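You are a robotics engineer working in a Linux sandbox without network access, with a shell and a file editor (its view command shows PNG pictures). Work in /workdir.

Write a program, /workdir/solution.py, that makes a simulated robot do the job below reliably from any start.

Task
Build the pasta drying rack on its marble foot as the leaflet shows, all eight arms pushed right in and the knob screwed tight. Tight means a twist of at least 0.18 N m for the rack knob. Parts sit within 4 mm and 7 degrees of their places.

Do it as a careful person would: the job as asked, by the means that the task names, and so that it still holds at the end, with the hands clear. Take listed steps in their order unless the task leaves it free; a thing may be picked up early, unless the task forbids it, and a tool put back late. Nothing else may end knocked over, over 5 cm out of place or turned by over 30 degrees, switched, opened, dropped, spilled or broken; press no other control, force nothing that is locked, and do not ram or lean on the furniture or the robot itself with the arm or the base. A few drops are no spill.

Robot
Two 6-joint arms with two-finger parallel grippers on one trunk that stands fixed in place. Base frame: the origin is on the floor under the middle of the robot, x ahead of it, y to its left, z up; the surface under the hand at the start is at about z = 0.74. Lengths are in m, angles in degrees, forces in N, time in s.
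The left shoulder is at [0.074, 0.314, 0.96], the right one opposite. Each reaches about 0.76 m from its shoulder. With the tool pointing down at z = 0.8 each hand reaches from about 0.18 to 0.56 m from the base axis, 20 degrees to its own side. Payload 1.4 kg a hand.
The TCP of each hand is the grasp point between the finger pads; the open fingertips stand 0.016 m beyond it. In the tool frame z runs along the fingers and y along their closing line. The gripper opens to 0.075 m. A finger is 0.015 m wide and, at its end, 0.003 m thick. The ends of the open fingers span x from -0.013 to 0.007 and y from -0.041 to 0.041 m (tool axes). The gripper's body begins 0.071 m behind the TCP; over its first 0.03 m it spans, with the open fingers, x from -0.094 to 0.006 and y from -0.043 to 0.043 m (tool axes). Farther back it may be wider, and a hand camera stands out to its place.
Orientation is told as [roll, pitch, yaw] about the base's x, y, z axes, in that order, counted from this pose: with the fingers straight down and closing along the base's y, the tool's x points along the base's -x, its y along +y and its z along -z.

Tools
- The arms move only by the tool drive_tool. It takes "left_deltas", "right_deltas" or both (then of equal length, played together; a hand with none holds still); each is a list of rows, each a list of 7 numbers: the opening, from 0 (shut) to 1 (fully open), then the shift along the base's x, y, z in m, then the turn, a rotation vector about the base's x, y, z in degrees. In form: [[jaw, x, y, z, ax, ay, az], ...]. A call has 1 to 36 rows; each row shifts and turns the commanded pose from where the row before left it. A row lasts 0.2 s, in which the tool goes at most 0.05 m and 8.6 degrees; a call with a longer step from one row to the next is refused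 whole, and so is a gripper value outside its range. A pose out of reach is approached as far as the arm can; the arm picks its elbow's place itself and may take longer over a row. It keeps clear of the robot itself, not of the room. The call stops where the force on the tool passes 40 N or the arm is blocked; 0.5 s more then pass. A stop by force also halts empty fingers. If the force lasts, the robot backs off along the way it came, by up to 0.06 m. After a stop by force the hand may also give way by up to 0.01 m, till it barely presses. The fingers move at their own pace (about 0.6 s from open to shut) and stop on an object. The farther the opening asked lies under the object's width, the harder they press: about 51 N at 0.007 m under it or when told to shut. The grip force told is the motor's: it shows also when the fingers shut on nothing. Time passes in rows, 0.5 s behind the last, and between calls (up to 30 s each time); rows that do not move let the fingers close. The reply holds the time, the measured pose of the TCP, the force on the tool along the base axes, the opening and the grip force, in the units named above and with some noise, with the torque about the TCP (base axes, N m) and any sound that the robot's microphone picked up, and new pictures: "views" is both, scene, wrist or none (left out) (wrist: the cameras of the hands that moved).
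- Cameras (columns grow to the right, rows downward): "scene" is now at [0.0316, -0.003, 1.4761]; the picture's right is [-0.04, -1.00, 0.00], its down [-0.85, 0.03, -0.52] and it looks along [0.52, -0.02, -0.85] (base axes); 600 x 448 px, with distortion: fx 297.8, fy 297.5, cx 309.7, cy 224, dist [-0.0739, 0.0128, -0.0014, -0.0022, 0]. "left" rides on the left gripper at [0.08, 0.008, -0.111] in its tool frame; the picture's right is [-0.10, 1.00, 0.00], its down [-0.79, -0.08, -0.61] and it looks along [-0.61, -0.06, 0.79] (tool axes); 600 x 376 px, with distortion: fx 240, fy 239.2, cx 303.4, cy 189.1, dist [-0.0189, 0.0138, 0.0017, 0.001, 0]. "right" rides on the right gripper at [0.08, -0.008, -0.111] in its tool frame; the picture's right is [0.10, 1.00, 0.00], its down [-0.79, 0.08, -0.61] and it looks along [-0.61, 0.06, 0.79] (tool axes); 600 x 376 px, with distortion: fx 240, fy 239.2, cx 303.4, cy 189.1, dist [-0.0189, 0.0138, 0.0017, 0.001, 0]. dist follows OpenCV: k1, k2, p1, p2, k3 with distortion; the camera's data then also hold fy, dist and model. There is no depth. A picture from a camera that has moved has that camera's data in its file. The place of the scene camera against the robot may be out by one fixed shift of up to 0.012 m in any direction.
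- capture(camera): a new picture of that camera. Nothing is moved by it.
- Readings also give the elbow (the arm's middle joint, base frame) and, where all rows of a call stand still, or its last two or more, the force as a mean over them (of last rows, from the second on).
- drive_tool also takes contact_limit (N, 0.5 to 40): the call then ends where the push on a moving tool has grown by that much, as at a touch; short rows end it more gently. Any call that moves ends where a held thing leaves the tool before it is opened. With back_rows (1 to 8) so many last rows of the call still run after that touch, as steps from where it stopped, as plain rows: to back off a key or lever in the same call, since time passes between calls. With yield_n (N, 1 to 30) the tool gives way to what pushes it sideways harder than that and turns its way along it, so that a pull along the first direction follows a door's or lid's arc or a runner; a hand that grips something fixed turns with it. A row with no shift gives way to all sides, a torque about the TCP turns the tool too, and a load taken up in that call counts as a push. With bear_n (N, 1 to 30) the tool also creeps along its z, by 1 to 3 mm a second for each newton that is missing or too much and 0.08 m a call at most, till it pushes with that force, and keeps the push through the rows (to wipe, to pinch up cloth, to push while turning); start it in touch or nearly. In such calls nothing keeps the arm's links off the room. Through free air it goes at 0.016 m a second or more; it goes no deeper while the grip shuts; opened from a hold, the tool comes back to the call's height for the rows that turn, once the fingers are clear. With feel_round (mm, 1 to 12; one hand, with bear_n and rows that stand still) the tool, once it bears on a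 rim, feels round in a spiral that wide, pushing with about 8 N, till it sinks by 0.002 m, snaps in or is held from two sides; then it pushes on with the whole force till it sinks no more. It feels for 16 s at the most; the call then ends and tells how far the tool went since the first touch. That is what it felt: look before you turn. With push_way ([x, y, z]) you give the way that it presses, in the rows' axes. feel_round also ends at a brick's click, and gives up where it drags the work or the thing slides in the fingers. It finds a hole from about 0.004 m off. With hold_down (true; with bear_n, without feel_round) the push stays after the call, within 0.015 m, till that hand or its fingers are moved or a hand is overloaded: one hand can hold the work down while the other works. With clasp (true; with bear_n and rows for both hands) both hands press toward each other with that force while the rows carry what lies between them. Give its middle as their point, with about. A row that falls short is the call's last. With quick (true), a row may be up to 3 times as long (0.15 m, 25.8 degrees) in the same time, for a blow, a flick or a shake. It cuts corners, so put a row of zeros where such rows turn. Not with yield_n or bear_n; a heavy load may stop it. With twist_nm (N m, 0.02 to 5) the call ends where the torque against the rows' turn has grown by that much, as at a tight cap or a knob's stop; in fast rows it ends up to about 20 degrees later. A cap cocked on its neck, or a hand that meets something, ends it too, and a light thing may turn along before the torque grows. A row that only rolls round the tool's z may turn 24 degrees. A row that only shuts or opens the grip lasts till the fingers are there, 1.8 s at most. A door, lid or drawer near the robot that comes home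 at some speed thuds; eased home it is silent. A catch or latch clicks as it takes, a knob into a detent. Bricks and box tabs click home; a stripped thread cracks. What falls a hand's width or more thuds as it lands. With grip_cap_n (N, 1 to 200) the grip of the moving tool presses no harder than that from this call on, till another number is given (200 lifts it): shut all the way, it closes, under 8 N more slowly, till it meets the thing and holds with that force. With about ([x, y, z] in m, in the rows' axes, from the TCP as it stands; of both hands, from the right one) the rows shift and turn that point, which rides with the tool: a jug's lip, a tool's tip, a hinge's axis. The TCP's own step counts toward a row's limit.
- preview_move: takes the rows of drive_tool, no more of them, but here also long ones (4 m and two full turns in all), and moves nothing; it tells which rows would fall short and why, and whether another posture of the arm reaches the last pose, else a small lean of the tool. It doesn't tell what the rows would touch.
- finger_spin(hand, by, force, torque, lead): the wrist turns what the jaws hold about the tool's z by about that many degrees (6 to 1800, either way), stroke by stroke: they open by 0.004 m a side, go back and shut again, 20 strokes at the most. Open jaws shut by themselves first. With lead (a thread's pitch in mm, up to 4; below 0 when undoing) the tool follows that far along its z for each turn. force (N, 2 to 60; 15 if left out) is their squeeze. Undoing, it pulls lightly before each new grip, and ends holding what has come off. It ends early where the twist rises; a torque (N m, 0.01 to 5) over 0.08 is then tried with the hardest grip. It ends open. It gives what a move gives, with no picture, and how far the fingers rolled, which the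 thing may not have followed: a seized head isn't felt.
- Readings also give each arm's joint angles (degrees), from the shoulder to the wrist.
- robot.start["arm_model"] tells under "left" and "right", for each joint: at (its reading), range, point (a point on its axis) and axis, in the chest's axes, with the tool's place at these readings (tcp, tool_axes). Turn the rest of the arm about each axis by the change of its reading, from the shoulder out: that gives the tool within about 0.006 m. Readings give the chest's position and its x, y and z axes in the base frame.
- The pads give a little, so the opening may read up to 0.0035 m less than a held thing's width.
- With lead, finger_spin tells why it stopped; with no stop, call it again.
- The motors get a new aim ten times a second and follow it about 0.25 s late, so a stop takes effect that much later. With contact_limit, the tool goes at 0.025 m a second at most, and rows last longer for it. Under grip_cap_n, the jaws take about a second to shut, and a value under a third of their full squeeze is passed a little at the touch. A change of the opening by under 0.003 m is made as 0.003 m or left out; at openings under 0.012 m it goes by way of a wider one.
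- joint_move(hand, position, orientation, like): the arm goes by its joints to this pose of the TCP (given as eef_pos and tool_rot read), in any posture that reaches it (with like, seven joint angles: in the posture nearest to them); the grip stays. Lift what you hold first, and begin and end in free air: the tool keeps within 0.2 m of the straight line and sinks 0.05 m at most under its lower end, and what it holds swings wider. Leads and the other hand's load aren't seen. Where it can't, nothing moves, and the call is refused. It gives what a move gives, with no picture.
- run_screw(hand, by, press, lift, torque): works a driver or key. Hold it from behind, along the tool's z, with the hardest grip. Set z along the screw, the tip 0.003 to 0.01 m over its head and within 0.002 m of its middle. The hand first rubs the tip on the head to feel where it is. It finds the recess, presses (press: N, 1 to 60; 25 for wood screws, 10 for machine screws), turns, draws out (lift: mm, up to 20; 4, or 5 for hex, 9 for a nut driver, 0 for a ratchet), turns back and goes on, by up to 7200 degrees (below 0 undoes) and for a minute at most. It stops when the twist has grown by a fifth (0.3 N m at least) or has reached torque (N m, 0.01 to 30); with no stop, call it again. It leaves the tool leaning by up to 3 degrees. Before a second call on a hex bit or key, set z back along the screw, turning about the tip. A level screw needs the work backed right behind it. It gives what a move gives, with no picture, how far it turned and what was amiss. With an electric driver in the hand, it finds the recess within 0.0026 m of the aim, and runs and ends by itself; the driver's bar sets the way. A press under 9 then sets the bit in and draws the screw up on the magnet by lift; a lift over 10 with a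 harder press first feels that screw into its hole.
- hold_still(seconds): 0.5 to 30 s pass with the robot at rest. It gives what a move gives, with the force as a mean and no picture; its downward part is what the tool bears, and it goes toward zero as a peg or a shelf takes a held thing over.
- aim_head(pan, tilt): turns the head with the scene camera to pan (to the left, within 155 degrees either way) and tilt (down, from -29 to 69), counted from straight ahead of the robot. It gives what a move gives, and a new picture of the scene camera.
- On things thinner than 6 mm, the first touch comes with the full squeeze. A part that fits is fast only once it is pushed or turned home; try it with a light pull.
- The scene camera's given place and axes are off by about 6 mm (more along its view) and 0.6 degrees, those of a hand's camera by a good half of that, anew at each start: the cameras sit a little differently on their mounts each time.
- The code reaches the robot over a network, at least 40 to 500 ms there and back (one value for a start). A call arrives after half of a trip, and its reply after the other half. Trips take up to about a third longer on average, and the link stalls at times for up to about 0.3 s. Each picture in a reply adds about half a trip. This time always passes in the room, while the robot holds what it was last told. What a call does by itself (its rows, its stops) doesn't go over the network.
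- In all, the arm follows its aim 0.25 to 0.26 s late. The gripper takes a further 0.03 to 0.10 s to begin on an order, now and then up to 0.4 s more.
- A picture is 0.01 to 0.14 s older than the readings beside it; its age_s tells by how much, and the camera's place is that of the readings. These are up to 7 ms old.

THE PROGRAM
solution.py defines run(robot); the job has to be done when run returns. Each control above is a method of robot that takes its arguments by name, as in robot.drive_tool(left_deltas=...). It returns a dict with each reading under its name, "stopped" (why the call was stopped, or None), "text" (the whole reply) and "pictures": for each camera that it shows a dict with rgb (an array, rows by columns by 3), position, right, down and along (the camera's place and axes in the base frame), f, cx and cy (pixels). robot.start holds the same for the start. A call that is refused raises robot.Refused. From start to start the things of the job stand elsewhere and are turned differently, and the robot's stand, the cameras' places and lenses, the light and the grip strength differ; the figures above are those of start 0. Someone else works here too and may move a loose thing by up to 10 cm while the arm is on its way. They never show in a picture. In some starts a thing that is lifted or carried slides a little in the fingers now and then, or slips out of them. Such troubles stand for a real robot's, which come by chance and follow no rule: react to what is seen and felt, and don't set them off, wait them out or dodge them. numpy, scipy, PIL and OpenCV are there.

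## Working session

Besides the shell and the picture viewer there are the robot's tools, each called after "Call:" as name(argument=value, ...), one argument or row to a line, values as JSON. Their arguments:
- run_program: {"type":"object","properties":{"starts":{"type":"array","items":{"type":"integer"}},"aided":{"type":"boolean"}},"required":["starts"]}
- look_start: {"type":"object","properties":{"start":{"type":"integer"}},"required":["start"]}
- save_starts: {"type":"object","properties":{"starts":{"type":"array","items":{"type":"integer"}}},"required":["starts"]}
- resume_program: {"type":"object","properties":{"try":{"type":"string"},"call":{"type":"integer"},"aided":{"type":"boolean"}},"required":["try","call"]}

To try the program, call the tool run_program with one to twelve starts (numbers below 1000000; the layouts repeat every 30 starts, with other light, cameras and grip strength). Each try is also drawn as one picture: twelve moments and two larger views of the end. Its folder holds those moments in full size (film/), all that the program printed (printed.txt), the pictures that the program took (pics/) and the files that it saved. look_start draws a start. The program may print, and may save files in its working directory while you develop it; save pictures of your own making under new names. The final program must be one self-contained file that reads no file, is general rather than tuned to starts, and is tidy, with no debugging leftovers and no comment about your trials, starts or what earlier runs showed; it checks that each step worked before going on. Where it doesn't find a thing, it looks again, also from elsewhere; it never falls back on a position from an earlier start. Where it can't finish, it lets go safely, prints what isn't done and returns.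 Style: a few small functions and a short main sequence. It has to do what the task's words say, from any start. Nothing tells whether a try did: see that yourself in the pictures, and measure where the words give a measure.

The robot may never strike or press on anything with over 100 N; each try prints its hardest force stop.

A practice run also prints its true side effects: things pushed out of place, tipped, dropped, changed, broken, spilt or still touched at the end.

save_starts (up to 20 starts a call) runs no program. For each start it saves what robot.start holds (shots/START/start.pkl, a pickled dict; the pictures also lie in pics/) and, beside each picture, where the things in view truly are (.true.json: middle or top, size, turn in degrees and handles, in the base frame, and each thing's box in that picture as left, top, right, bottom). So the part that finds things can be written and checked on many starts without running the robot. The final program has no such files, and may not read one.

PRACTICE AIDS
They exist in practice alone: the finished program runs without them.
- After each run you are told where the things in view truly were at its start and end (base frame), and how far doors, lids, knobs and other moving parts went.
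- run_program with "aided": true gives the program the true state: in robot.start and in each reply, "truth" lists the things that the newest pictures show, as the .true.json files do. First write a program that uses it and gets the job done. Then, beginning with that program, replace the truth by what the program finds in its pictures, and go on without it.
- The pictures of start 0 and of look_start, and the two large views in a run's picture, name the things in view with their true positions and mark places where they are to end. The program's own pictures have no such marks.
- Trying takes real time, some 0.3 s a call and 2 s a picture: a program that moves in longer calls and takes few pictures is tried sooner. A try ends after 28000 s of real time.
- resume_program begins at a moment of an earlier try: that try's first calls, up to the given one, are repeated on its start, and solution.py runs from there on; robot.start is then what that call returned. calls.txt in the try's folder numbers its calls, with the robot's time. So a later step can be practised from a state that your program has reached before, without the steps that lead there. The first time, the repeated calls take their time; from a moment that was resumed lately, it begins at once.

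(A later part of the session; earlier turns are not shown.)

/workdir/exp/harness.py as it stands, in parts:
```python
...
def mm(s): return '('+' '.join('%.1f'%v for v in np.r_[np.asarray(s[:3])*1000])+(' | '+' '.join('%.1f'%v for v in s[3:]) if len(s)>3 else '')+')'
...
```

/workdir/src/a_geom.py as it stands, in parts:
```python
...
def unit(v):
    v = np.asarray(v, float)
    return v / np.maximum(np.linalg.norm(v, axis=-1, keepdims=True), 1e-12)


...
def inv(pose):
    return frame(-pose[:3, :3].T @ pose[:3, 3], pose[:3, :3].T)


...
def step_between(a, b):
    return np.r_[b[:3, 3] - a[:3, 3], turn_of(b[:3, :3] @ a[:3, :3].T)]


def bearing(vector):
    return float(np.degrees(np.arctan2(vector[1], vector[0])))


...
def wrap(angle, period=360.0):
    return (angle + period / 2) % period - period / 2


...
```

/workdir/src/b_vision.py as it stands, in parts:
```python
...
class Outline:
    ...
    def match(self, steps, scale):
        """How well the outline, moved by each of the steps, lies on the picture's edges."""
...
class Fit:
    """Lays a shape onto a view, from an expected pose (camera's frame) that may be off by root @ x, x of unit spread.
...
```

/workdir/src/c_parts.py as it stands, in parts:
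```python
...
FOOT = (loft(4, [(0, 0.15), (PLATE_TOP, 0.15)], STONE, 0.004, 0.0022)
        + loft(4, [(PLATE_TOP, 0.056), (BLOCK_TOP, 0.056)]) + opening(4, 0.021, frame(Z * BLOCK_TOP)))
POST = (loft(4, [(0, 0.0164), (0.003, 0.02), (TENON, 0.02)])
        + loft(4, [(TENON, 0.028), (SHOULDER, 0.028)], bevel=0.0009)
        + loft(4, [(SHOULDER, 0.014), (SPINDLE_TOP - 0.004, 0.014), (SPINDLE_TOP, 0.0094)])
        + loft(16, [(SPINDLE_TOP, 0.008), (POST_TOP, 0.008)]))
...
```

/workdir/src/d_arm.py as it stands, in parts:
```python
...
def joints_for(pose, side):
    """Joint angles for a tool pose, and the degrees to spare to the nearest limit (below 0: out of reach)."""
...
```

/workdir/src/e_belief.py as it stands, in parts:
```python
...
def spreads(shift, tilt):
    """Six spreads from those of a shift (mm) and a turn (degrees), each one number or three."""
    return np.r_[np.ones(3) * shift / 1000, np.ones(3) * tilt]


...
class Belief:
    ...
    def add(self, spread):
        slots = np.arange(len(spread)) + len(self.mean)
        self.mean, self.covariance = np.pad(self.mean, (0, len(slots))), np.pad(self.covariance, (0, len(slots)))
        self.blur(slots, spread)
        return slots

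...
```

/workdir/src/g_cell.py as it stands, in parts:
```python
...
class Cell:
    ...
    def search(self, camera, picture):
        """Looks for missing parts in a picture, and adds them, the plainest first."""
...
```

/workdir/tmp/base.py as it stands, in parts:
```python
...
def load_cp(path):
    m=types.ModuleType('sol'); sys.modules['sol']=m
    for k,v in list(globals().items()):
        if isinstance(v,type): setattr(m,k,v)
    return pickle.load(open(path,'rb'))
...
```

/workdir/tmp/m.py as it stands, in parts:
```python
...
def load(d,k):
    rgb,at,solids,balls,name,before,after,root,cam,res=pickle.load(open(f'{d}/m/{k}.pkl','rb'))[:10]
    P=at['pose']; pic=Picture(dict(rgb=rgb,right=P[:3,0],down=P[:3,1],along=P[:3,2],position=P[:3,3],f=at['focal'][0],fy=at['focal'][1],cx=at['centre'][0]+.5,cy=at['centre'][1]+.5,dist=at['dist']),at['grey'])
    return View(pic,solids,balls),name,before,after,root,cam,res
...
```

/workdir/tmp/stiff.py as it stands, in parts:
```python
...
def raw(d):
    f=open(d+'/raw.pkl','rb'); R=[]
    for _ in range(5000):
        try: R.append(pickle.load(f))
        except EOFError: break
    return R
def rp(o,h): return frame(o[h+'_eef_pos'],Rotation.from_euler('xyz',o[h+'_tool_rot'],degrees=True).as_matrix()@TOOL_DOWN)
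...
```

```bash
cd /workdir && cat > tmp/t3.py <<'E'
exec(open('/workdir/tmp/stiff.py').read().split("if __name__")[0])
import re
def go(d,lo,hi):
    cell=load_cp(d+'/cp_0.pkl')[0]; R={n:(name,k,o) for n,name,k,o in raw(d)}; done=set()
    for l in open(d+'/log.txt'):
        m=re.match(r'\[(\d+) \d+s\] #(\d+) (left|right) sees',l)
        if not m or not lo<=int(m[1])<=hi or m[1] in done: continue
        done.add(m[1]); n=int(m[1]); p=max(k for k in R if k<n); arm=getattr(cell,m[3])
        P=pickle.load(open(f'{d}/m/{m[2]}.pkl','rb'))[1]['pose']@inv(arm.mount)
        print(n,m[3],'since',p,[h for h in R[p][1] if 'deltas' in h],mm(step_between(rp(R[p][2],m[3]),P)))
go('runs/030_start139',100,160); go('runs/030_start146',464,500)
R=raw('runs/030_start139'); print(R[60][3]['text']); print(R[60][3].keys())
E
python3 tmp/t3.py
```

```text
102 left since 101 ['left_deltas'] (0.1 -0.0 -1.3 | 0.0 -0.0 0.0)
103 right since 101 ['left_deltas'] (-2.5 -0.4 0.9 | 0.1 0.1 0.1)
106 left since 105 ['right_deltas'] (0.1 -0.1 -1.4 | 0.1 0.0 0.0)
107 right since 105 ['right_deltas'] (-2.2 -0.6 0.6 | 0.0 0.1 0.0)
110 left since 109 ['right_deltas'] (0.5 0.1 -1.5 | 0.0 0.0 0.0)
111 right since 109 ['right_deltas'] (-2.5 -0.5 0.7 | 0.1 0.1 0.1)
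114 left since 113 ['right_deltas'] (0.5 0.1 -1.5 | 0.0 0.0 0.0)
115 right since 113 ['right_deltas'] (-2.4 -0.4 0.9 | 0.1 0.1 0.1)
118 left since 117 ['right_deltas'] (0.5 0.3 -1.3 | 0.0 0.0 0.0)
119 right since 117 ['right_deltas'] (-2.5 -0.5 0.7 | 0.0 0.1 0.1)
122 left since 121 ['right_deltas'] (0.5 0.3 -1.2 | 0.0 0.0 0.0)
123 right since 121 ['right_deltas'] (-2.6 -0.7 0.8 | 0.1 0.1 0.1)
126 left since 125 ['right_deltas'] (0.5 0.3 -1.2 | 0.0 0.0 0.0)
127 right since 125 ['right_deltas'] (-2.3 -0.6 0.9 | 0.0 0.0 -0.0)
130 left since 129 ['left_deltas'] (0.5 0.0 -1.1 | 0.0 -0.1 -0.0)
131 right since 129 ['left_deltas'] (-2.6 -0.6 1.0 | -0.0 0.1 0.1)
134 left since 133 ['right_deltas'] (0.4 -0.0 -1.2 | 0.0 -0.1 -0.0)
135 right since 133 ['right_deltas'] (-2.3 -0.6 0.9 | 0.1 0.1 0.0)
138 left since 137 ['right_deltas'] (0.5 -0.1 -1.2 | 0.0 -0.1 0.1)
139 right since 137 ['right_deltas'] (-2.4 -0.6 1.0 | 0.1 0.1 0.0)
142 left since 141 ['right_deltas'] (0.4 -0.0 -1.2 | 0.0 -0.1 0.1)
143 right since 141 ['right_deltas'] (-2.5 -0.9 0.9 | -0.0 0.1 0.1)
146 left since 145 ['right_deltas'] (0.4 -0.0 -1.2 | 0.0 -0.1 0.1)
147 right since 145 ['right_deltas'] (-2.5 -0.9 0.8 | 0.1 0.1 0.1)
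150 left since 149 ['right_deltas'] (0.4 -0.0 -1.2 | 0.0 -0.1 -0.0)
151 right since 149 ['right_deltas'] (-2.8 -0.4 0.9 | -0.0 0.1 0.1)
154 left since 153 ['right_deltas'] (0.5 -0.0 -1.1 | 0.0 -0.1 -0.0)
155 right since 153 ['right_deltas'] (-2.8 -0.5 0.9 | -0.0 0.1 -0.0)
158 left since 157 ['right_deltas'] (0.5 -0.1 -1.1 | 0.0 -0.1 -0.0)
464 left since 463 ['left_deltas'] (0.4 1.1 -0.7 | -0.0 -0.1 0.1)
465 right since 463 ['left_deltas'] (0.1 -0.1 0.1 | 0.1 0.1 0.1)
468 left since 467 ['left_deltas'] (0.5 0.9 -1.1 | -0.0 -0.0 0.0)
469 right since 467 ['left_deltas'] (0.1 -0.2 -0.0 | 0.1 0.1 0.0)
472 left since 471 ['left_deltas'] (0.4 1.2 -0.8 | -0.1 -0.0 0.1)
473 right since 471 ['left_deltas'] (0.1 -0.1 0.1 | 0.1 0.1 0.0)
476 left since 475 ['left_deltas'] (0.6 1.4 -0.6 | -0.0 0.0 -0.0)
477 right since 475 ['left_deltas'] (0.1 -0.1 0.0 | 0.1 0.1 0.0)
480 left since 479 ['left_deltas'] (0.8 0.8 -0.5 | -0.1 -0.0 0.0)
481 right since 479 ['left_deltas'] (0.1 -0.2 0.0 | 0.1 0.1 0.0)
484 left since 483 ['left_deltas'] (0.5 0.9 -0.7 | -0.0 -0.0 -0.0)
485 right since 483 ['left_deltas'] (0.1 -0.2 0.0 | 0.1 0.1 0.0)
488 right since 487 ['right_deltas'] (-0.1 0.1 -0.3 | 0.1 0.0 0.1)
490 left since 489 ['left_deltas'] (0.4 0.9 -0.7 | -0.1 -0.0 -0.0)
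491 right since 489 ['left_deltas'] (-0.1 0.1 -0.3 | 0.1 0.1 0.1)
494 left since 493 ['left_deltas'] (0.2 0.9 -0.4 | -0.1 -0.1 0.1)
495 right since 493 ['left_deltas'] (-0.1 0.2 -0.3 | 0.1 0.1 0.1)
498 left since 497 ['left_deltas'] (0.5 0.9 -0.4 | -0.0 -0.0 0.0)
499 right since 497 ['left_deltas'] (-0.1 0.2 -0.3 | 0.1 0.1 0.1)
time: 256.1
left_eef_pos: [0.27, 0.1457, 0.9479]
left_tool_rot: [-5.2, -48.9, -39.5]
left_contact_force: [0.1, 0.5, 0.2]
left_mean force: [0.1, -0.15, -0.41]
left_torque: [0.02, 0.03, 0.0]
left_finger_gap: 0.075
left_finger_force: 0.2
left_joint angles: [29.3, -36.8, 0.0, 147.8, 21.2, 77.2, -6.8]
left_elbow: [-0.06, 0.3678, 1.171]
right_eef_pos: [0.7216, -0.4062, 0.7705]
right_tool_rot: [-4.6, -49.4, -3.3]
right_contact_force: [-7.1, 1.0, 2.1]
right_mean force: [-9.37, 1.21, 1.83]
right_torque: [-0.01, -0.08, 0.02]
right_finger_gap: 0.075
right_finger_force: 0.1
right_joint angles: [-8.8, 74.2, 0.0, 46.1, 10.1, 90.5, -3.5]
right_elbow: [0.331, -0.342, 1.032]
right joints allow a turn about the tool's z of: [120.0, -110.0]
chest position: [0.0, -0.0001, 0.9599]
chest axes: [[1.0, 0.0, 0.0], [0.0, 1.0, 0.0], [0.0, 0.0, 1.0]]
head pan, tilt: [-8.0, 56.1]
dict_keys(['stopped', 'text', 'time', 'left_eef_pos', 'left_tool_rot', 'left_contact_force', 'left_mean force', 'left_torque', 'left_finger_gap', 'left_finger_force', 'left_joint angles', 'left_elbow', 'right_eef_pos', 'right_tool_rot', 'right_contact_force', 'right_mean force', 'right_torque', 'right_finger_gap', 'right_finger_force', 'right_joint angles', 'right_elbow', "right joints allow a turn about the tool's z of", 'chest position', 'chest axes', 'head pan, tilt'])
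```

```bash
cd /workdir && cat > tmp/t3.py <<'E'
exec(open('/workdir/tmp/stiff.py').read().split("if __name__")[0])
import re
def go(d):
    cell=load_cp(d+'/cp_0.pkl')[0]; R={n:(name,k,o) for n,name,k,o in raw(d)}; done=set(); out={'left':[],'right':[]}
    for l in open(d+'/log.txt'):
        m=re.match(r'\[(\d+) \d+s\] #(\d+) (left|right) sees',l)
        if not m or m[1] in done: continue
        done.add(m[1]); n=int(m[1]); p=max(k for k in R if k<n); arm=getattr(cell,m[3])
        P=pickle.load(open(f'{d}/m/{m[2]}.pkl','rb'))[1]['pose']@inv(arm.mount); Q=rp(R[p][2],m[3])
        out[m[3]].append(np.r_[step_between(np.eye(4),inv(Q)@P)*[1e3,1e3,1e3,1,1,1],step_between(Q,P)[:3]*1e3,Q[:3,3]*1e3,n])
    for h,a in out.items():
        a=np.array(a); print(d,h,len(a),'mean',a[:,:9].mean(0),'sd',a[:,:9].std(0))
        if '139' in d: print(a[:40:3])
go('runs/030_start139'); go('runs/030_start146'); go('runs/030_start148')
E
python3 tmp/t3.py
```

```text
runs/030_start139 left 175 mean [ 0.81  0.68  0.52  0.01 -0.05  0.01  0.64  0.1  -0.89] sd [0.58 0.61 0.5  0.05 0.04 0.03 0.49 0.9  0.29]
[[   0.18    0.64    0.35    0.09   -0.04   -0.03    0.31    0.56   -0.39  412.5    96.9   964.3     7.  ]
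 [   0.79    1.05    0.29    0.02   -0.11   -0.02    0.28    0.48   -1.23  446.9   160.6   863.5    13.  ]
 [   0.32    0.98    0.85   -0.01   -0.08   -0.03    0.95    0.38   -0.86  269.8   145.9   947.5    67.  ]
 [   0.3     0.91    0.75   -0.01   -0.02   -0.04    0.86    0.38   -0.77  269.9   145.8   947.7    77.  ]
 [   1.16   -0.05    0.72   -0.05    0.01    0.04    0.12   -0.09   -1.36  260.5    40.9  1082.3   106.  ]
 [   0.87    0.32    1.03   -0.03    0.01    0.02    0.52    0.3    -1.26  260.5    40.6  1082.2   118.  ]
 [   0.76    0.02    0.91    0.01   -0.06    0.04    0.48    0.     -1.09  258.2    42.7  1083.3   130.  ]
 [   0.88   -0.01    0.85   -0.07   -0.07    0.01    0.37   -0.04   -1.16  258.1    42.8  1083.3   142.  ]
 [   0.81   -0.      0.93    0.02   -0.08    0.05    0.47   -0.03   -1.14  258.     42.8  1083.3   154.  ]
 [   0.72    0.2     0.19    0.02    0.      0.02   -0.61    0.05   -0.47  309.6   336.3   875.2   164.  ]
 [   1.95    0.     -0.61   -0.08    0.02    0.08   -0.04   -1.92   -0.68  363.3   299.8   825.6   173.  ]
 [   0.66   -0.15    0.89    0.02   -0.05    0.     -0.02   -0.17   -1.11  242.7    44.9   942.1   196.  ]
 [   2.11   -0.41   -0.51    0.01   -0.04    0.11    0.37   -2.     -0.87  400.9   267.1   825.2   209.  ]
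 [   0.25    0.14    0.58    0.1     0.01    0.05    0.15    0.14   -0.61  205.2    51.6   961.7   232.  ]]
runs/030_start139 right 190 mean [-0.36  1.28 -1.01 -0.05 -0.01  0.   -1.36  0.12  0.88] sd [0.29 0.72 0.26 0.05 0.04 0.03 0.79 0.41 0.24]
[[   0.25    1.08   -1.04    0.02    0.02   -0.     -1.2     0.42    0.83  421.     -8.9   963.9    22.  ]
 [  -0.37    0.61   -0.83   -0.06   -0.05   -0.04   -0.73    0.71    0.41  366.9    54.4   863.1    28.  ]
 [   0.29    1.16   -0.67   -0.01    0.02    0.02   -1.19    0.52    0.45  416.8    -6.    967.     38.  ]
 [   0.25    1.47   -0.97   -0.03   -0.02    0.02   -1.61    0.27    0.72  489.4    55.7   788.4    46.  ]
 [  -0.18    0.44    0.06    0.05   -0.03   -0.02    0.14    0.45   -0.08  471.1  -203.7   853.3    54.  ]
 [  -0.87    1.29   -1.33   -0.09   -0.02    0.04   -1.81    0.04    0.95  376.3    38.    935.9    68.  ]
 [  -1.03    0.16   -0.64   -0.04   -0.07   -0.05    0.05    0.22    1.2   697.4  -358.5   811.9    87.  ]
 [  -0.72    0.36   -0.65   -0.     -0.06   -0.02    0.02    0.41    0.94  694.4  -405.5   798.6    94.  ]
 [  -0.14    2.15   -0.89   -0.12   -0.01    0.07   -2.17   -0.65    0.58  384.1    37.3  1082.5   107.  ]
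 [  -0.36    2.5    -0.94   -0.12   -0.03    0.03   -2.53   -0.53    0.75  383.3    37.   1073.5   119.  ]
 [  -0.5     2.57   -1.11   -0.08    0.02    0.     -2.61   -0.58    0.96  384.7    39.2  1097.6   131.  ]
 [  -0.2     2.44   -1.31   -0.1    -0.      0.02   -2.47   -0.92    0.9   382.7    35.5  1081.5   143.  ]
 [  -0.52    2.73   -0.98   -0.02    0.01    0.06   -2.77   -0.48    0.88  384.6    36.4  1074.4   155.  ]
 [  -0.14    1.2    -0.95   -0.08   -0.02   -0.01   -1.33    0.39    0.68  360.4    19.3  1044.3   177.  ]]
runs/030_start146 left 154 mean [ 0.85  0.73 -0.   -0.05 -0.06  0.    0.48  0.78 -0.67] sd [0.32 0.28 0.29 0.04 0.04 0.03 0.27 0.32 0.24]
runs/030_start146 right 168 mean [ 0.04  0.29 -0.03 -0.09 -0.01  0.01 -0.07 -0.11 -0.02] sd [0.47 0.36 0.45 0.05 0.03 0.05 0.68 0.34 0.19]
runs/030_start148 left 65 mean [-0.6  -0.49 -0.68  0.05  0.01  0.   -0.51 -0.41  0.85] sd [0.35 0.32 0.33 0.05 0.03 0.04 0.28 0.31 0.26]
runs/030_start148 right 81 mean [-1.02 -0.8   0.75  0.03 -0.04  0.01  1.14  0.87  0.3 ] sd [0.58 0.48 0.48 0.05 0.04 0.02 0.7  0.57 0.26]
```

```bash
cd /workdir && grep -n "def q6" -A6 dev.py; grep -n "class Kin" -A16 dev.py | head -30; cat > tmp/t4.py <<'E'
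exec(open('/workdir/tmp/stiff.py').read().split("if __name__")[0])
import re
def go(d):
    cell=load_cp(d+'/cp_0.pkl')[0]; R={n:(name,k,o) for n,name,k,o in raw(d)}; done=set(); out={'left':[],'right':[]}
    for l in open(d+'/log.txt'):
        m=re.match(r'\[(\d+) \d+s\] #(\d+) (left|right) sees',l)
        if not m or m[1] in done: continue
        done.add(m[1]); n=int(m[1]); p=max(k for k in R if k<n); arm=getattr(cell,m[3])
        P=pickle.load(open(f'{d}/m/{m[2]}.pkl','rb'))[1]['pose']@inv(arm.mount); Q=rp(R[p][2],m[3])
        e=np.array(R[p][2][m[3]+'_elbow']); q=np.array(R[p][2][m[3]+'_joint angles'])
        out[m[3]].append(np.r_[(joints_for(P,arm.side)[0][0]-q[0]),(joints_for(Q,arm.side)[0][0]-q[0]),(joints_for(P,arm.side)[0][1]-q[1]),(joints_for(Q,arm.side)[0][1]-q[1]),(joints_for(P,arm.side)[0][2]+q[3]),(joints_for(Q,arm.side)[0][2]+q[3]),(joints_for(P,arm.side)[0][2]-q[3]),(joints_for(Q,arm.side)[0][2]-q[3])])
    for h,a in out.items():
        a=np.array(a); print(d,h,len(a),'sd cam/read per joint',a.std(0))
go('runs/030_start139'); go('runs/030_start146'); go('runs/030_start148')
E
python3 tmp/t4.py
```

```text
48:def q6(o,h): return np.array(o[h+'_joint angles'])[[0,1,3,4,5,6]]
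49-np.set_printoptions(precision=4,suppress=True,linewidth=200)
50-def rows(dp,dr,jaw,v=0.04,w=7):
51-    n=int(max(1,np.ceil(np.linalg.norm(dp)/v),np.ceil(np.linalg.norm(dr)/w)))
52-    return [[jaw,*(dp/n).tolist(),*(dr/n).tolist()]]*n
53-def go(r,h,p,a,jaw=1.0,views='wrist',**k):
54-    p0,Rc=pose(r.last,h); R=rpy(a) if len(np.shape(a))==1 else a
9:class Kin:
10-    def __init__(s,start,hand):
11-        m=start['arm_model'][hand]; k=[0,1,3,4,5,6]
12-        c=np.array(start['chest position']); A=np.array(start['chest axes']).T
13-        s.at=np.array(m['at'])[k]; s.rng=np.array(m['range'])[k]
14-        s.pt=np.array(m['point'])[k]@A.T+c; s.ax=np.array(m['axis'])[k]@A.T
15-        s.ax/=np.linalg.norm(s.ax,axis=1)[:,None]
16-        s.tcp=A@np.array(m['tcp'])+c; s.R=Rot.from_matrix(A@np.array(m['tool_axes']).T).as_matrix()
17-    def fk(s,q,full=False):
18-        R=np.eye(3); t=np.zeros(3); P=[];A=[]
19-        for i in range(6):
20-            p=R@s.pt[i]+t; a=R@s.ax[i]; P.append(p);A.append(a)
21-            D=cv2.Rodrigues(a*np.radians(q[i]-s.at[i]))[0]
22-            R=D@R; t=D@(t-p)+p
23-        if full: return R@s.tcp+t,R@s.R,np.array(P),np.array(A)
24-        return R@s.tcp+t,R@s.R
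25-    def ik(s,p,R,q0=None,n=60):
runs/030_start139 left 175 sd cam/read per joint [42.38 42.38  0.16  0.05 40.14 39.93  0.29  0.06]
runs/030_start139 right 190 sd cam/read per joint [ 0.09  0.04  0.19  0.05 36.92 36.91  0.26  0.07]
runs/030_start146 left 154 sd cam/read per joint [37.14 37.11  0.15  0.05 34.9  34.84  0.23  0.07]
runs/030_start146 right 168 sd cam/read per joint [ 0.08  0.04  0.11  0.05 38.26 38.28  0.15  0.07]
runs/030_start148 left 65 sd cam/read per joint [47.03 47.03  0.1   0.04 25.11 25.07  0.14  0.06]
runs/030_start148 right 81 sd cam/read per joint [ 0.07  0.04  0.14  0.07 34.58 34.59  0.18  0.1 ]
```

```bash
cd /workdir && cat > tmp/t5.py <<'E'
exec(open('/workdir/tmp/m.py').read().split("if __name__")[0])
import re
for d in sorted(glob.glob('runs/029*')+glob.glob('runs/030*')):
    L=open(d+'/log.txt').read().split('\n'); i=[k for k,l in enumerate(L) if 'seated' in l and 'TROUBLE' not in l]
    if not i: continue
    ks={m[3]:int(m[1]) for l in L[i[0]-6:i[0]] if (m:=re.search(r'#(\d+) (left) sees (marble foot|rack post)',l))}
    vf,_,_,F,_,_,_=load(d,ks['marble foot']); vp,_,_,P,_,_,_=load(d,ks['rack post'])
    root=np.diag(spreads(3,0.7)); f=Fit(vf,FOOT,F,root); p=Fit(vp,POST,P,root)
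    rel=inv(f.pose)@p.pose; cam=inv(f.pose)[:3,3]; u=unit(cam*[1,1,0]); sdp=np.sqrt(np.diag(root@p.covariance@root.T))[:3]*1e3;sdf=np.sqrt(np.diag(root@f.covariance@root.T))[:3]*1e3
    print(d,'toward cam %.1f side %.1f up %.1f'%(rel[:3,3]@u*1e3,rel[:3,3]@np.cross(Z,u)*1e3,rel[2,3]*1e3),'tilt',np.degrees([rel[:3,2]@u,rel[:3,2]@np.cross(Z,u)]),'yaw %.1f'%wrap(bearing(rel[:3,0]),90),'dist %.0f'%(np.linalg.norm(cam)*1e3),sdp,sdf)
E
python3 tmp/t5.py; awk '/^\[(30[89]|31[0-9]|320) /' runs/030_start148/log.txt | grep -v "None q0" | cut -c1-190 | tail -22
```

```text
runs/029_start139 toward cam 1.1 side 0.1 up 27.2 tilt [ 0.04 -0.15] yaw -0.2 dist 336 [0.43 0.52 1.34] [0.31 0.75 1.23]
runs/029_start146 toward cam 0.4 side 0.0 up 26.1 tilt [-0.16 -0.14] yaw -0.3 dist 295 [0.38 0.52 1.39] [0.28 0.69 1.14]
runs/030_start139 toward cam -0.0 side 0.2 up 26.6 tilt [-0.03 -0.05] yaw -0.2 dist 366 [0.46 0.73 1.68] [0.33 0.87 1.39]
runs/030_start146 toward cam 0.6 side -0.1 up 26.4 tilt [-0.08 -0.18] yaw -0.3 dist 296 [0.39 0.57 1.44] [0.28 0.69 1.14]
runs/030_start148 toward cam 2.2 side -0.1 up 25.3 tilt [ 0.05 -0.04] yaw -0.7 dist 304 [0.39 0.48 1.38] [0.29 0.59 0.95]
[308 444s]     L 20r (67.5 211.4 -125.2 | 2.9 21.2 6.8) -> (392.6 195.2 865.3) F[1.35, -0.78, 1.3] T[0.09, 0.05, 0.0] gap 0.0751    
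[309 444s] #464 left sees marble foot: True q0.65 n298 |x|0.7 step (1.8 0.1 -0.5 | 0.1 0.0 -0.1) est-true (8.3 7.6 -0.0) yaw 68.0 tilt 0
[309 444s] #466 left sees rack arm: True q0.58 n91 |x|0.7 step (-0.7 -0.2 -0.4 | -0.2 -0.0 -0.1) est-true (7.2 -41.6 -10.5) yaw -79.0 tilt 11
[309 444s] #468 left sees rack arm: True q0.73 n119 |x|1.0 step (-0.2 0.4 0.6 | 0.3 0.2 -0.1) est-true (16.7 12.3 -5.7) yaw -79.0 tilt 11
[309 444s] #469 left sees rack arm: True q0.87 n116 |x|2.4 step (0.1 0.0 -1.4 | -0.1 0.1 0.1) est-true (13.5 11.9 0.2) yaw -79.0 tilt 11
[309 444s] #470 left sees wooden spacer: True q0.96 n88 |x|1.0 step (-1.6 -0.2 0.4 | -0.1 -0.1 -0.6) est-true (9.3 6.1 -0.9) yaw 174.0 tilt 0
[309 444s] #471 left sees dark hub: True q0.89 n127 |x|0.4 step (-0.2 0.1 0.3 | -0.0 -0.0 -0.1) est-true (9.4 3.2 -2.4) yaw -94.0 tilt 0
[309 444s] #472 left sees rack arm: True q0.80 n115 |x|1.3 step (0.1 0.1 -0.7 | -0.1 0.2 0.0) est-true (14.3 10.9 0.5) yaw -79.0 tilt 11
[309 444s] #473 left sees rack arm: True q0.74 n103 |x|0.6 step (-0.2 0.1 0.3 | 0.1 0.0 0.0) est-true (13.3 11.1 0.9) yaw -79.0 tilt 11
[309 444s] #474 left sees rack arm: True q0.79 n89 |x|0.5 step (-0.3 0.0 0.3 | 0.2 -0.1 0.1) est-true (14.8 10.9 0.4) yaw -79.0 tilt 11
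[310 448s]     L 11r (-27.7 -31.7 -50.5 | 1.4 -21.4 26.3) -> (365.6 162.8 814.6) F[1.55, -1.47, -0.3] T[0.01, 0.06, -0.02] gap 0.0265    
[311 448s] #475 left sees rack arm: True q0.52 n58 |x|2.0 step (0.4 -3.3 -0.4 | -0.3 -0.1 -0.2) est-true (7.1 -41.8 -10.4) yaw -79.0 tilt 11
[312 449s]     L 5r (27.3 2.4 -29.8 | -0.4 -0.7 0.2) -> (392.0 166.5 785.8) F[-1.99, 0.1, 1.62] T[-0.03, -0.01, 0.04] gap 0.0265    
[313 449s] #476 left sees rack arm: True q0.69 n54 |x|0.5 step (-0.1 -0.1 0.3 | 0.0 -0.0 -0.1) est-true (7.1 -41.8 -10.4) yaw -79.0 tilt 11
[314 451s]     L 5r (25.5 3.8 -27.1 | 0.0 0.3 -0.4) -> (417.4 169.7 757.7) F[-2.45, 0.57, 2.35] T[0.04, -0.01, 0.0] gap 0.0265    
[315 452s]     L 3r (2.1 1.1 -0.3 | 0.1 0.3 -0.3) -> (420.7 170.5 758.5) F[-2.81, 0.84, 1.79] T[-0.01, -0.05, 0.03] gap 0.0265    
[316 453s]     L 3r (-0.8 0.2 -0.8 | 0.0 0.1 0.0) -> (420.0 170.6 757.9) F[0.89, -0.94, 1.13] T[-0.01, 0.01, 0.04] gap 0.0265    
[317 454s]     L 1r (0.0 0.0 0.0 | 0.0 0.0 0.0) -> (419.5 171.2 757.8) F[0.52, -0.74, 2.15] T[0.28, 0.22, 0.13] gap 0.0099    
[318 457s]     L 9r (-19.9 -3.4 61.6 | 0.1 -0.1 -0.0) -> (387.2 165.5 809.3) F[4.0, -1.49, -6.36] T[-0.2, 0.37, -0.01] gap 0.0099    
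[319 457s] #477 left sees rack arm: True q0.49 n43 |x|2.6 step (0.3 -0.4 1.6 | -0.4 1.7 0.3) est-true (5.0 -42.9 -0.4) yaw -79.0 tilt 22
[320 462s]     R 22r (-28.8 59.1 39.9 | -17.8 -5.2 -89.0) -> (400.6 -49.8 1070.4) F[1.01, 1.03, 0.87] T[0.01, 0.01, 0.04] gap 0.0401    
```

```bash
cd /workdir && ls && wc -l src/* && cat src/g_cell.py
```

```text
__pycache__
build.py
dev.py
exp
old
pics
runs
shots
solution.py
src
src_old3
start0
tmp
  141 src/a_geom.py
  238 src/b_vision.py
   59 src/c_parts.py
   80 src/d_arm.py
  146 src/e_belief.py
   70 src/f_find.py
  270 src/g_cell.py
  213 src/h_hand.py
  365 src/i_job.py
   58 src/j_main.py
 1640 total
# ---------------------------------------------------------------- the robot at its table


class Trouble(Exception):
    """A step did not work out."""


class OutOfReach(Trouble):
    """An arm cannot get to where it should."""


class Lost(Trouble):
    """A part is not where it was thought to be."""

    def __init__(self, part):
        super().__init__(f"the {part.name} is not where it was")
        self.part = part


def tool_at(position, head, pitch, roll=0.0):
    """A tool pose: fingers tilted by pitch from straight down toward the heading, then rolled about themselves."""
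    return frame(position, turn(Z * head) @ turn(Y * -pitch) @ TOOL_DOWN @ turn(Z * roll))


def shifted(pose, shift):
    return frame(pose[:3, 3] + shift, pose[:3, :3])


def swung(pose, centre, angle):
    """The pose turned about the upright through a point."""
    return frame(centre, turn(Z * angle)) @ frame(-np.asarray(centre)) @ pose


def span(stops):
    """The length of a way through these postures, in degrees."""
    return np.abs(np.diff(stops, axis=0) * [1.5, 1.5, 1.5, 1, 1, 0.7]).max(1, initial=0).sum()


def short_way(first, last, free):
    """Postures that lead from the first to the last by free stretches, found by growing ways from both ends."""
    if free(first, last):
        return [first, last]
    random, trees, found = np.random.default_rng(0), ([[first]], [[last]]), []
    for attempt in range(700):
        stop = first + (last - first) * random.random() + random.normal(0, min(6 + attempt / 8, 30), 6)
        stop, links = np.clip(stop, JOINT_RANGE[:, 0] + 6, JOINT_RANGE[:, 1] - 6), []
        for ways in trees:
            way = min(ways, key=lambda way: span(way) + 1.5 * span([way[-1], stop]))
            if free(way[-1], stop):
                links.append(way + [stop])
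                ways.append(links[-1])
        if len(links) == 2:
            found.append(links[0] + links[1][-2::-1])
            if len(found) >= 8 or attempt > 200:
                break
    return min(found, key=span, default=None)


class Cell:
    """The robot's arms and cameras, and the parts found so far."""

    def __init__(self, robot):
        self.robot, self.belief = robot, Belief()
        self.left, self.right = self.arms = [Arm(self.belief, name, robot.start) for name in ("left", "right")]
        self.head = Body(self.belief, "scene")
        self.parts, self.rack, self.greys = [], {}, {}
        self.table = self.site = None
        self.random, self.setbacks = np.random.default_rng(0), 0
        for name, data in robot.start["pictures"].items():
            self.greys[name] = Picture(data).grey

    def on(self, holder):
        return [part for part in self.parts if part.rides_on(holder)]

    def loose(self, name=None):
        """The parts that lie about, the nearest first."""
        return sorted((part for part in self.parts if part.holder is None and name in (None, part.name)),
                      key=lambda part: part.position[0])

    def forget(self, part):
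        gone = self.on(part)
        self.parts = [other for other in self.parts if other not in gone]
        self.rack = {name: other for name, other in self.rack.items() if other not in gone}

    def other(self, arm):
        return self.left if arm is self.right else self.right

    def call(self, control, **arguments):
        try:
            reply = getattr(self.robot, control)(**arguments)
        except self.robot.Refused as refusal:
            raise Trouble(f"{control} was refused: {refusal}") from None
        for arm in self.arms:
            if arm.name + "_eef_pos" in reply:
                arm.take_readings(reply)
        for arm in self.arms:
            if arm.load and arm.gap < arm.width - 0.005:
                part, arm.load = arm.load, None
                self.forget(part)
                raise Lost(part)
        return reply

    # ------------------------------------------------------------ seeing

    def picture(self, camera):
        picture = Picture(self.call("capture", camera=camera.name)["pictures"][camera.name], self.greys[camera.name])
        self.greys[camera.name] = picture.grey
        if camera.holder is not None:
            camera.holder.now_at(picture.pose @ inv(camera.holder.mount))
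        return picture

    def view(self, camera, picture, without=None):
        back = inv(camera.pose)
        solids = [planes @ inv(back @ part.pose) for part in self.parts if part is not without
                  for planes in part.shape.solids]
        balls = moved(np.vstack([arm.balls() for arm in self.arms]), back) + [0, 0, 0, 0.001]
        return View(picture, solids, balls[balls[:, 2] > 2.2 * balls[:, 3]])

    def measure(self, camera, picture, part, shape=None):
        """Learns from a part's outline. True if it is there, False if it is not, None if it is out of sight."""
        def relative():
            return inv(camera.pose) @ part.pose
        root, gain = self.belief.doubt(relative, part.slots ^ camera.slots)
        fit = Fit(self.view(camera, picture, part), shape or part.shape, relative(), root)
        self.fit = fit
        if fit.count < 14:
            return None
        if fit.quality < 0.42 or np.linalg.norm(fit.x) > 6:
            return False
        self.belief.learn(gain, fit)
        return True

    def missing(self):
        """How many parts of each kind are not accounted for."""
        counts = {name: kind.count - sum(part.name == name for part in self.parts) for name, kind in KINDS.items()}
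        return {name: count for name, count in counts.items() if count}

    def covered(self, camera, picture):
        """The pixels whose wood belongs to known parts."""
        whole = picture.silhouette([c for part in self.parts for c in part.shape.at(inv(camera.pose) @ part.pose).corners])
        return whole | band(whole, 0, 1.5)

    def survey(self):
        """Turns the head to the table, and finds the table and the parts on it."""
        reply = self.call("aim_head", pan=-8, tilt=56)
        picture = Picture(reply["pictures"]["scene"], self.greys["scene"])
        self.head.place(None, picture.pose, spreads(7, 0.6))
        self.table = table_top(picture, picture.pose)
        self.search(self.head, picture)

    def take_stock(self, camera, doubted=None):
        """Measures the loose parts in view and looks for missing ones. A doubted part is sought anew unless it is plain."""
        picture = self.picture(camera)
        for part in sorted(self.loose(), key=lambda part: part.shape is not FOOT):
            if part is doubted and (part.name.endswith("hub") or not self.measure(camera, picture, part)):
                self.forget(part)
            elif part is not doubted:
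                self.measure(camera, picture, part)
        self.search(camera, picture)

    def search(self, camera, picture):
        """Looks for missing parts in a picture, and adds them, the plainest first."""
        for least in (1.55, 1.25):
            view, covered = self.view(camera, picture), self.covered(camera, picture)
            fits = [(name, fit) for name, count in self.missing().items()
                    for fit in sightings(KINDS[name], view, camera.pose, covered, self.table, count + 3)]
            while fits:
                merits = [merit(KINDS[name], picture, fit, covered) for name, fit in fits]
                name, fit = fits[np.argmax(merits)]
                if max(merits) < least:
                    break
                self.add(name, camera.pose @ fit.pose)
                L('found', name, '%.2f' % max(merits), vs_truth(self.parts[-1]))
                self.measure(camera, picture, self.parts[-1])
                fits = [pair for pair, value in zip(fits, merits)
                        if value >= least and pair[0] in self.missing() and pair[1] is not fit]
                covered = self.covered(camera, picture)

    def add(self, name, pose):
        part = Body(self.belief, name, KINDS[name].shape)
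        if name == "marble foot":
            part.place(None, standing(*pose[:2, 3], TABLE, bearing(pose[:3, 0])), 6 * ON_TABLE * [1, 1, 0.2, 0.2, 0.2, 1])
        else:
            part.place(None, pose, 1.3 * KINDS[name].spread)
        self.parts.append(part)

    def look(self, camera, *parts):
        picture = self.picture(camera)
        return [self.measure(camera, picture, part) for part in parts]

    def confirm(self, cameras, part, *others):
        """Makes sure that at least one of the cameras sees a part where it should be."""
        if not any([self.look(camera, *others, part)[-1] for camera in cameras]):
            raise Lost(part)

    # ------------------------------------------------------------ room to move

    def clearance_test(self, arm, ignore=(), gap=None, floor=BOARD_TOP):
        """A function telling how near the arm, with what it holds, comes to anything at a tool pose."""
        held = self.on(arm)
        points = np.vstack([np.zeros((0, 3))] + [carry(inv(arm.pose) @ part.pose, part.shape.edges[::7, :3])
                                                 for part in held if part not in ignore])
        solids = [planes @ inv(part.pose) for part in self.parts if part not in held and part not in ignore
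                  for planes in part.shape.solids] + [STAND, np.array([[0, 0, 1, -floor]])]
        starts, planes = np.cumsum([0] + [len(s) for s in solids[:-1]]), np.vstack(solids)
        others = np.vstack([self.other(arm).balls() + [0, 0, 0, 0.01], column_balls(-arm.side)])
        hand = np.vstack([hand_balls(arm.gap if gap is None else gap, arm.side), np.c_[points, np.zeros(len(points))]])

        def clearance(pose):
            ends = moved(hand, pose)
            balls = np.vstack([ends, link_balls(joints_for(pose, arm.side)[0], arm.side)])
            apart = np.maximum.reduceat(balls[:, :3] @ planes[:, :3].T + planes[:, 3], starts, 1).min(1) - balls[:, 3]
            return min(apart.min(), room_between(balls, others), room_between(ends, column_balls(arm.side)))
        return clearance

    def route(self, arm, goal):
        """Tool poses to the goal along straight stretches of joint travel that keep clear of everything."""
        clearance = self.clearance_test(arm)
        ends = [(pose[:3, 3], clearance(pose) - 0.003) for pose in (arm.pose, goal)]
        farthest = max(0.72, arm.pose[0, 3] + 0.02, goal[0, 3] + 0.02)

        def stretch(a, b):
            return (linkage(joints, arm.side)[0] for joints in np.linspace(a, b, int(span([a, b]) / 4) + 2)[1:])

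        def free(a, b):
            return all(pose[0, 3] < farthest and clearance(pose) > min(
                0.022, *(room + 0.15 * np.linalg.norm(pose[:3, 3] - end) for end, room in ends))
                for pose in stretch(a, b))

        stops = short_way(*(joints_for(pose, arm.side)[0] for pose in (arm.pose, goal)), free)
        if stops is None:
            raise OutOfReach(f"no free way for the {arm.name} arm")
        return [pose for a, b in zip(stops, stops[1:]) for pose in stretch(a, b)]

    # ------------------------------------------------------------ moving

    def rows(self, arm, poses, pace):
        rows, read = [], arm.read
        for pose in poses:
            step = step_between(read, read := arm.reading_for(pose))
            count = max(1, int(np.ceil(max(np.linalg.norm(step[:3]), np.linalg.norm(step[3:]) / 180) / pace)))
            rows += [[arm.jaw, *(step / count).tolist()]] * count
        return rows

    def drive(self, arm, poses, pace=0.04, **options):
        """Takes the tool through the poses, by at most pace (m) a row. Gives the reason if it was stopped."""
        rows = self.rows(arm, poses, pace) + [[arm.jaw, 0, 0, 0, 0, 0, 0]] * 2
        for first in range(0, len(rows), 36):
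            reply = self.call("drive_tool", **{arm.name + "_deltas": rows[first:first + 36]}, **options)
            if reply["stopped"] or "out of reach" in reply["text"]:
                return reply["stopped"] or "out of reach"
        return None

    def travel(self, arm, goal):
        stopped = self.drive(arm, self.route(arm, goal))
        if stopped:
            raise Trouble(f"the {arm.name} arm was stopped: {stopped}")

    def stay(self, arm, seconds, **options):
        rows = [[arm.jaw, 0, 0, 0, 0, 0, 0]] * int(np.clip(seconds / 0.2, 1, 36))
        return self.call("drive_tool", **{arm.name + "_deltas": rows}, **options)

    def set_jaw(self, arm, gap, **options):
        arm.jaw = gap / FULL_GAP
        self.stay(arm, 0, **options)

    def park(self, arm):
        aside = tool_at((0.19, 0.56 * arm.side, 0.99), 50 * arm.side, 15)
        if np.linalg.norm(step_between(arm.pose, aside)[:3]) > 0.03:
            self.travel(arm, aside)
```

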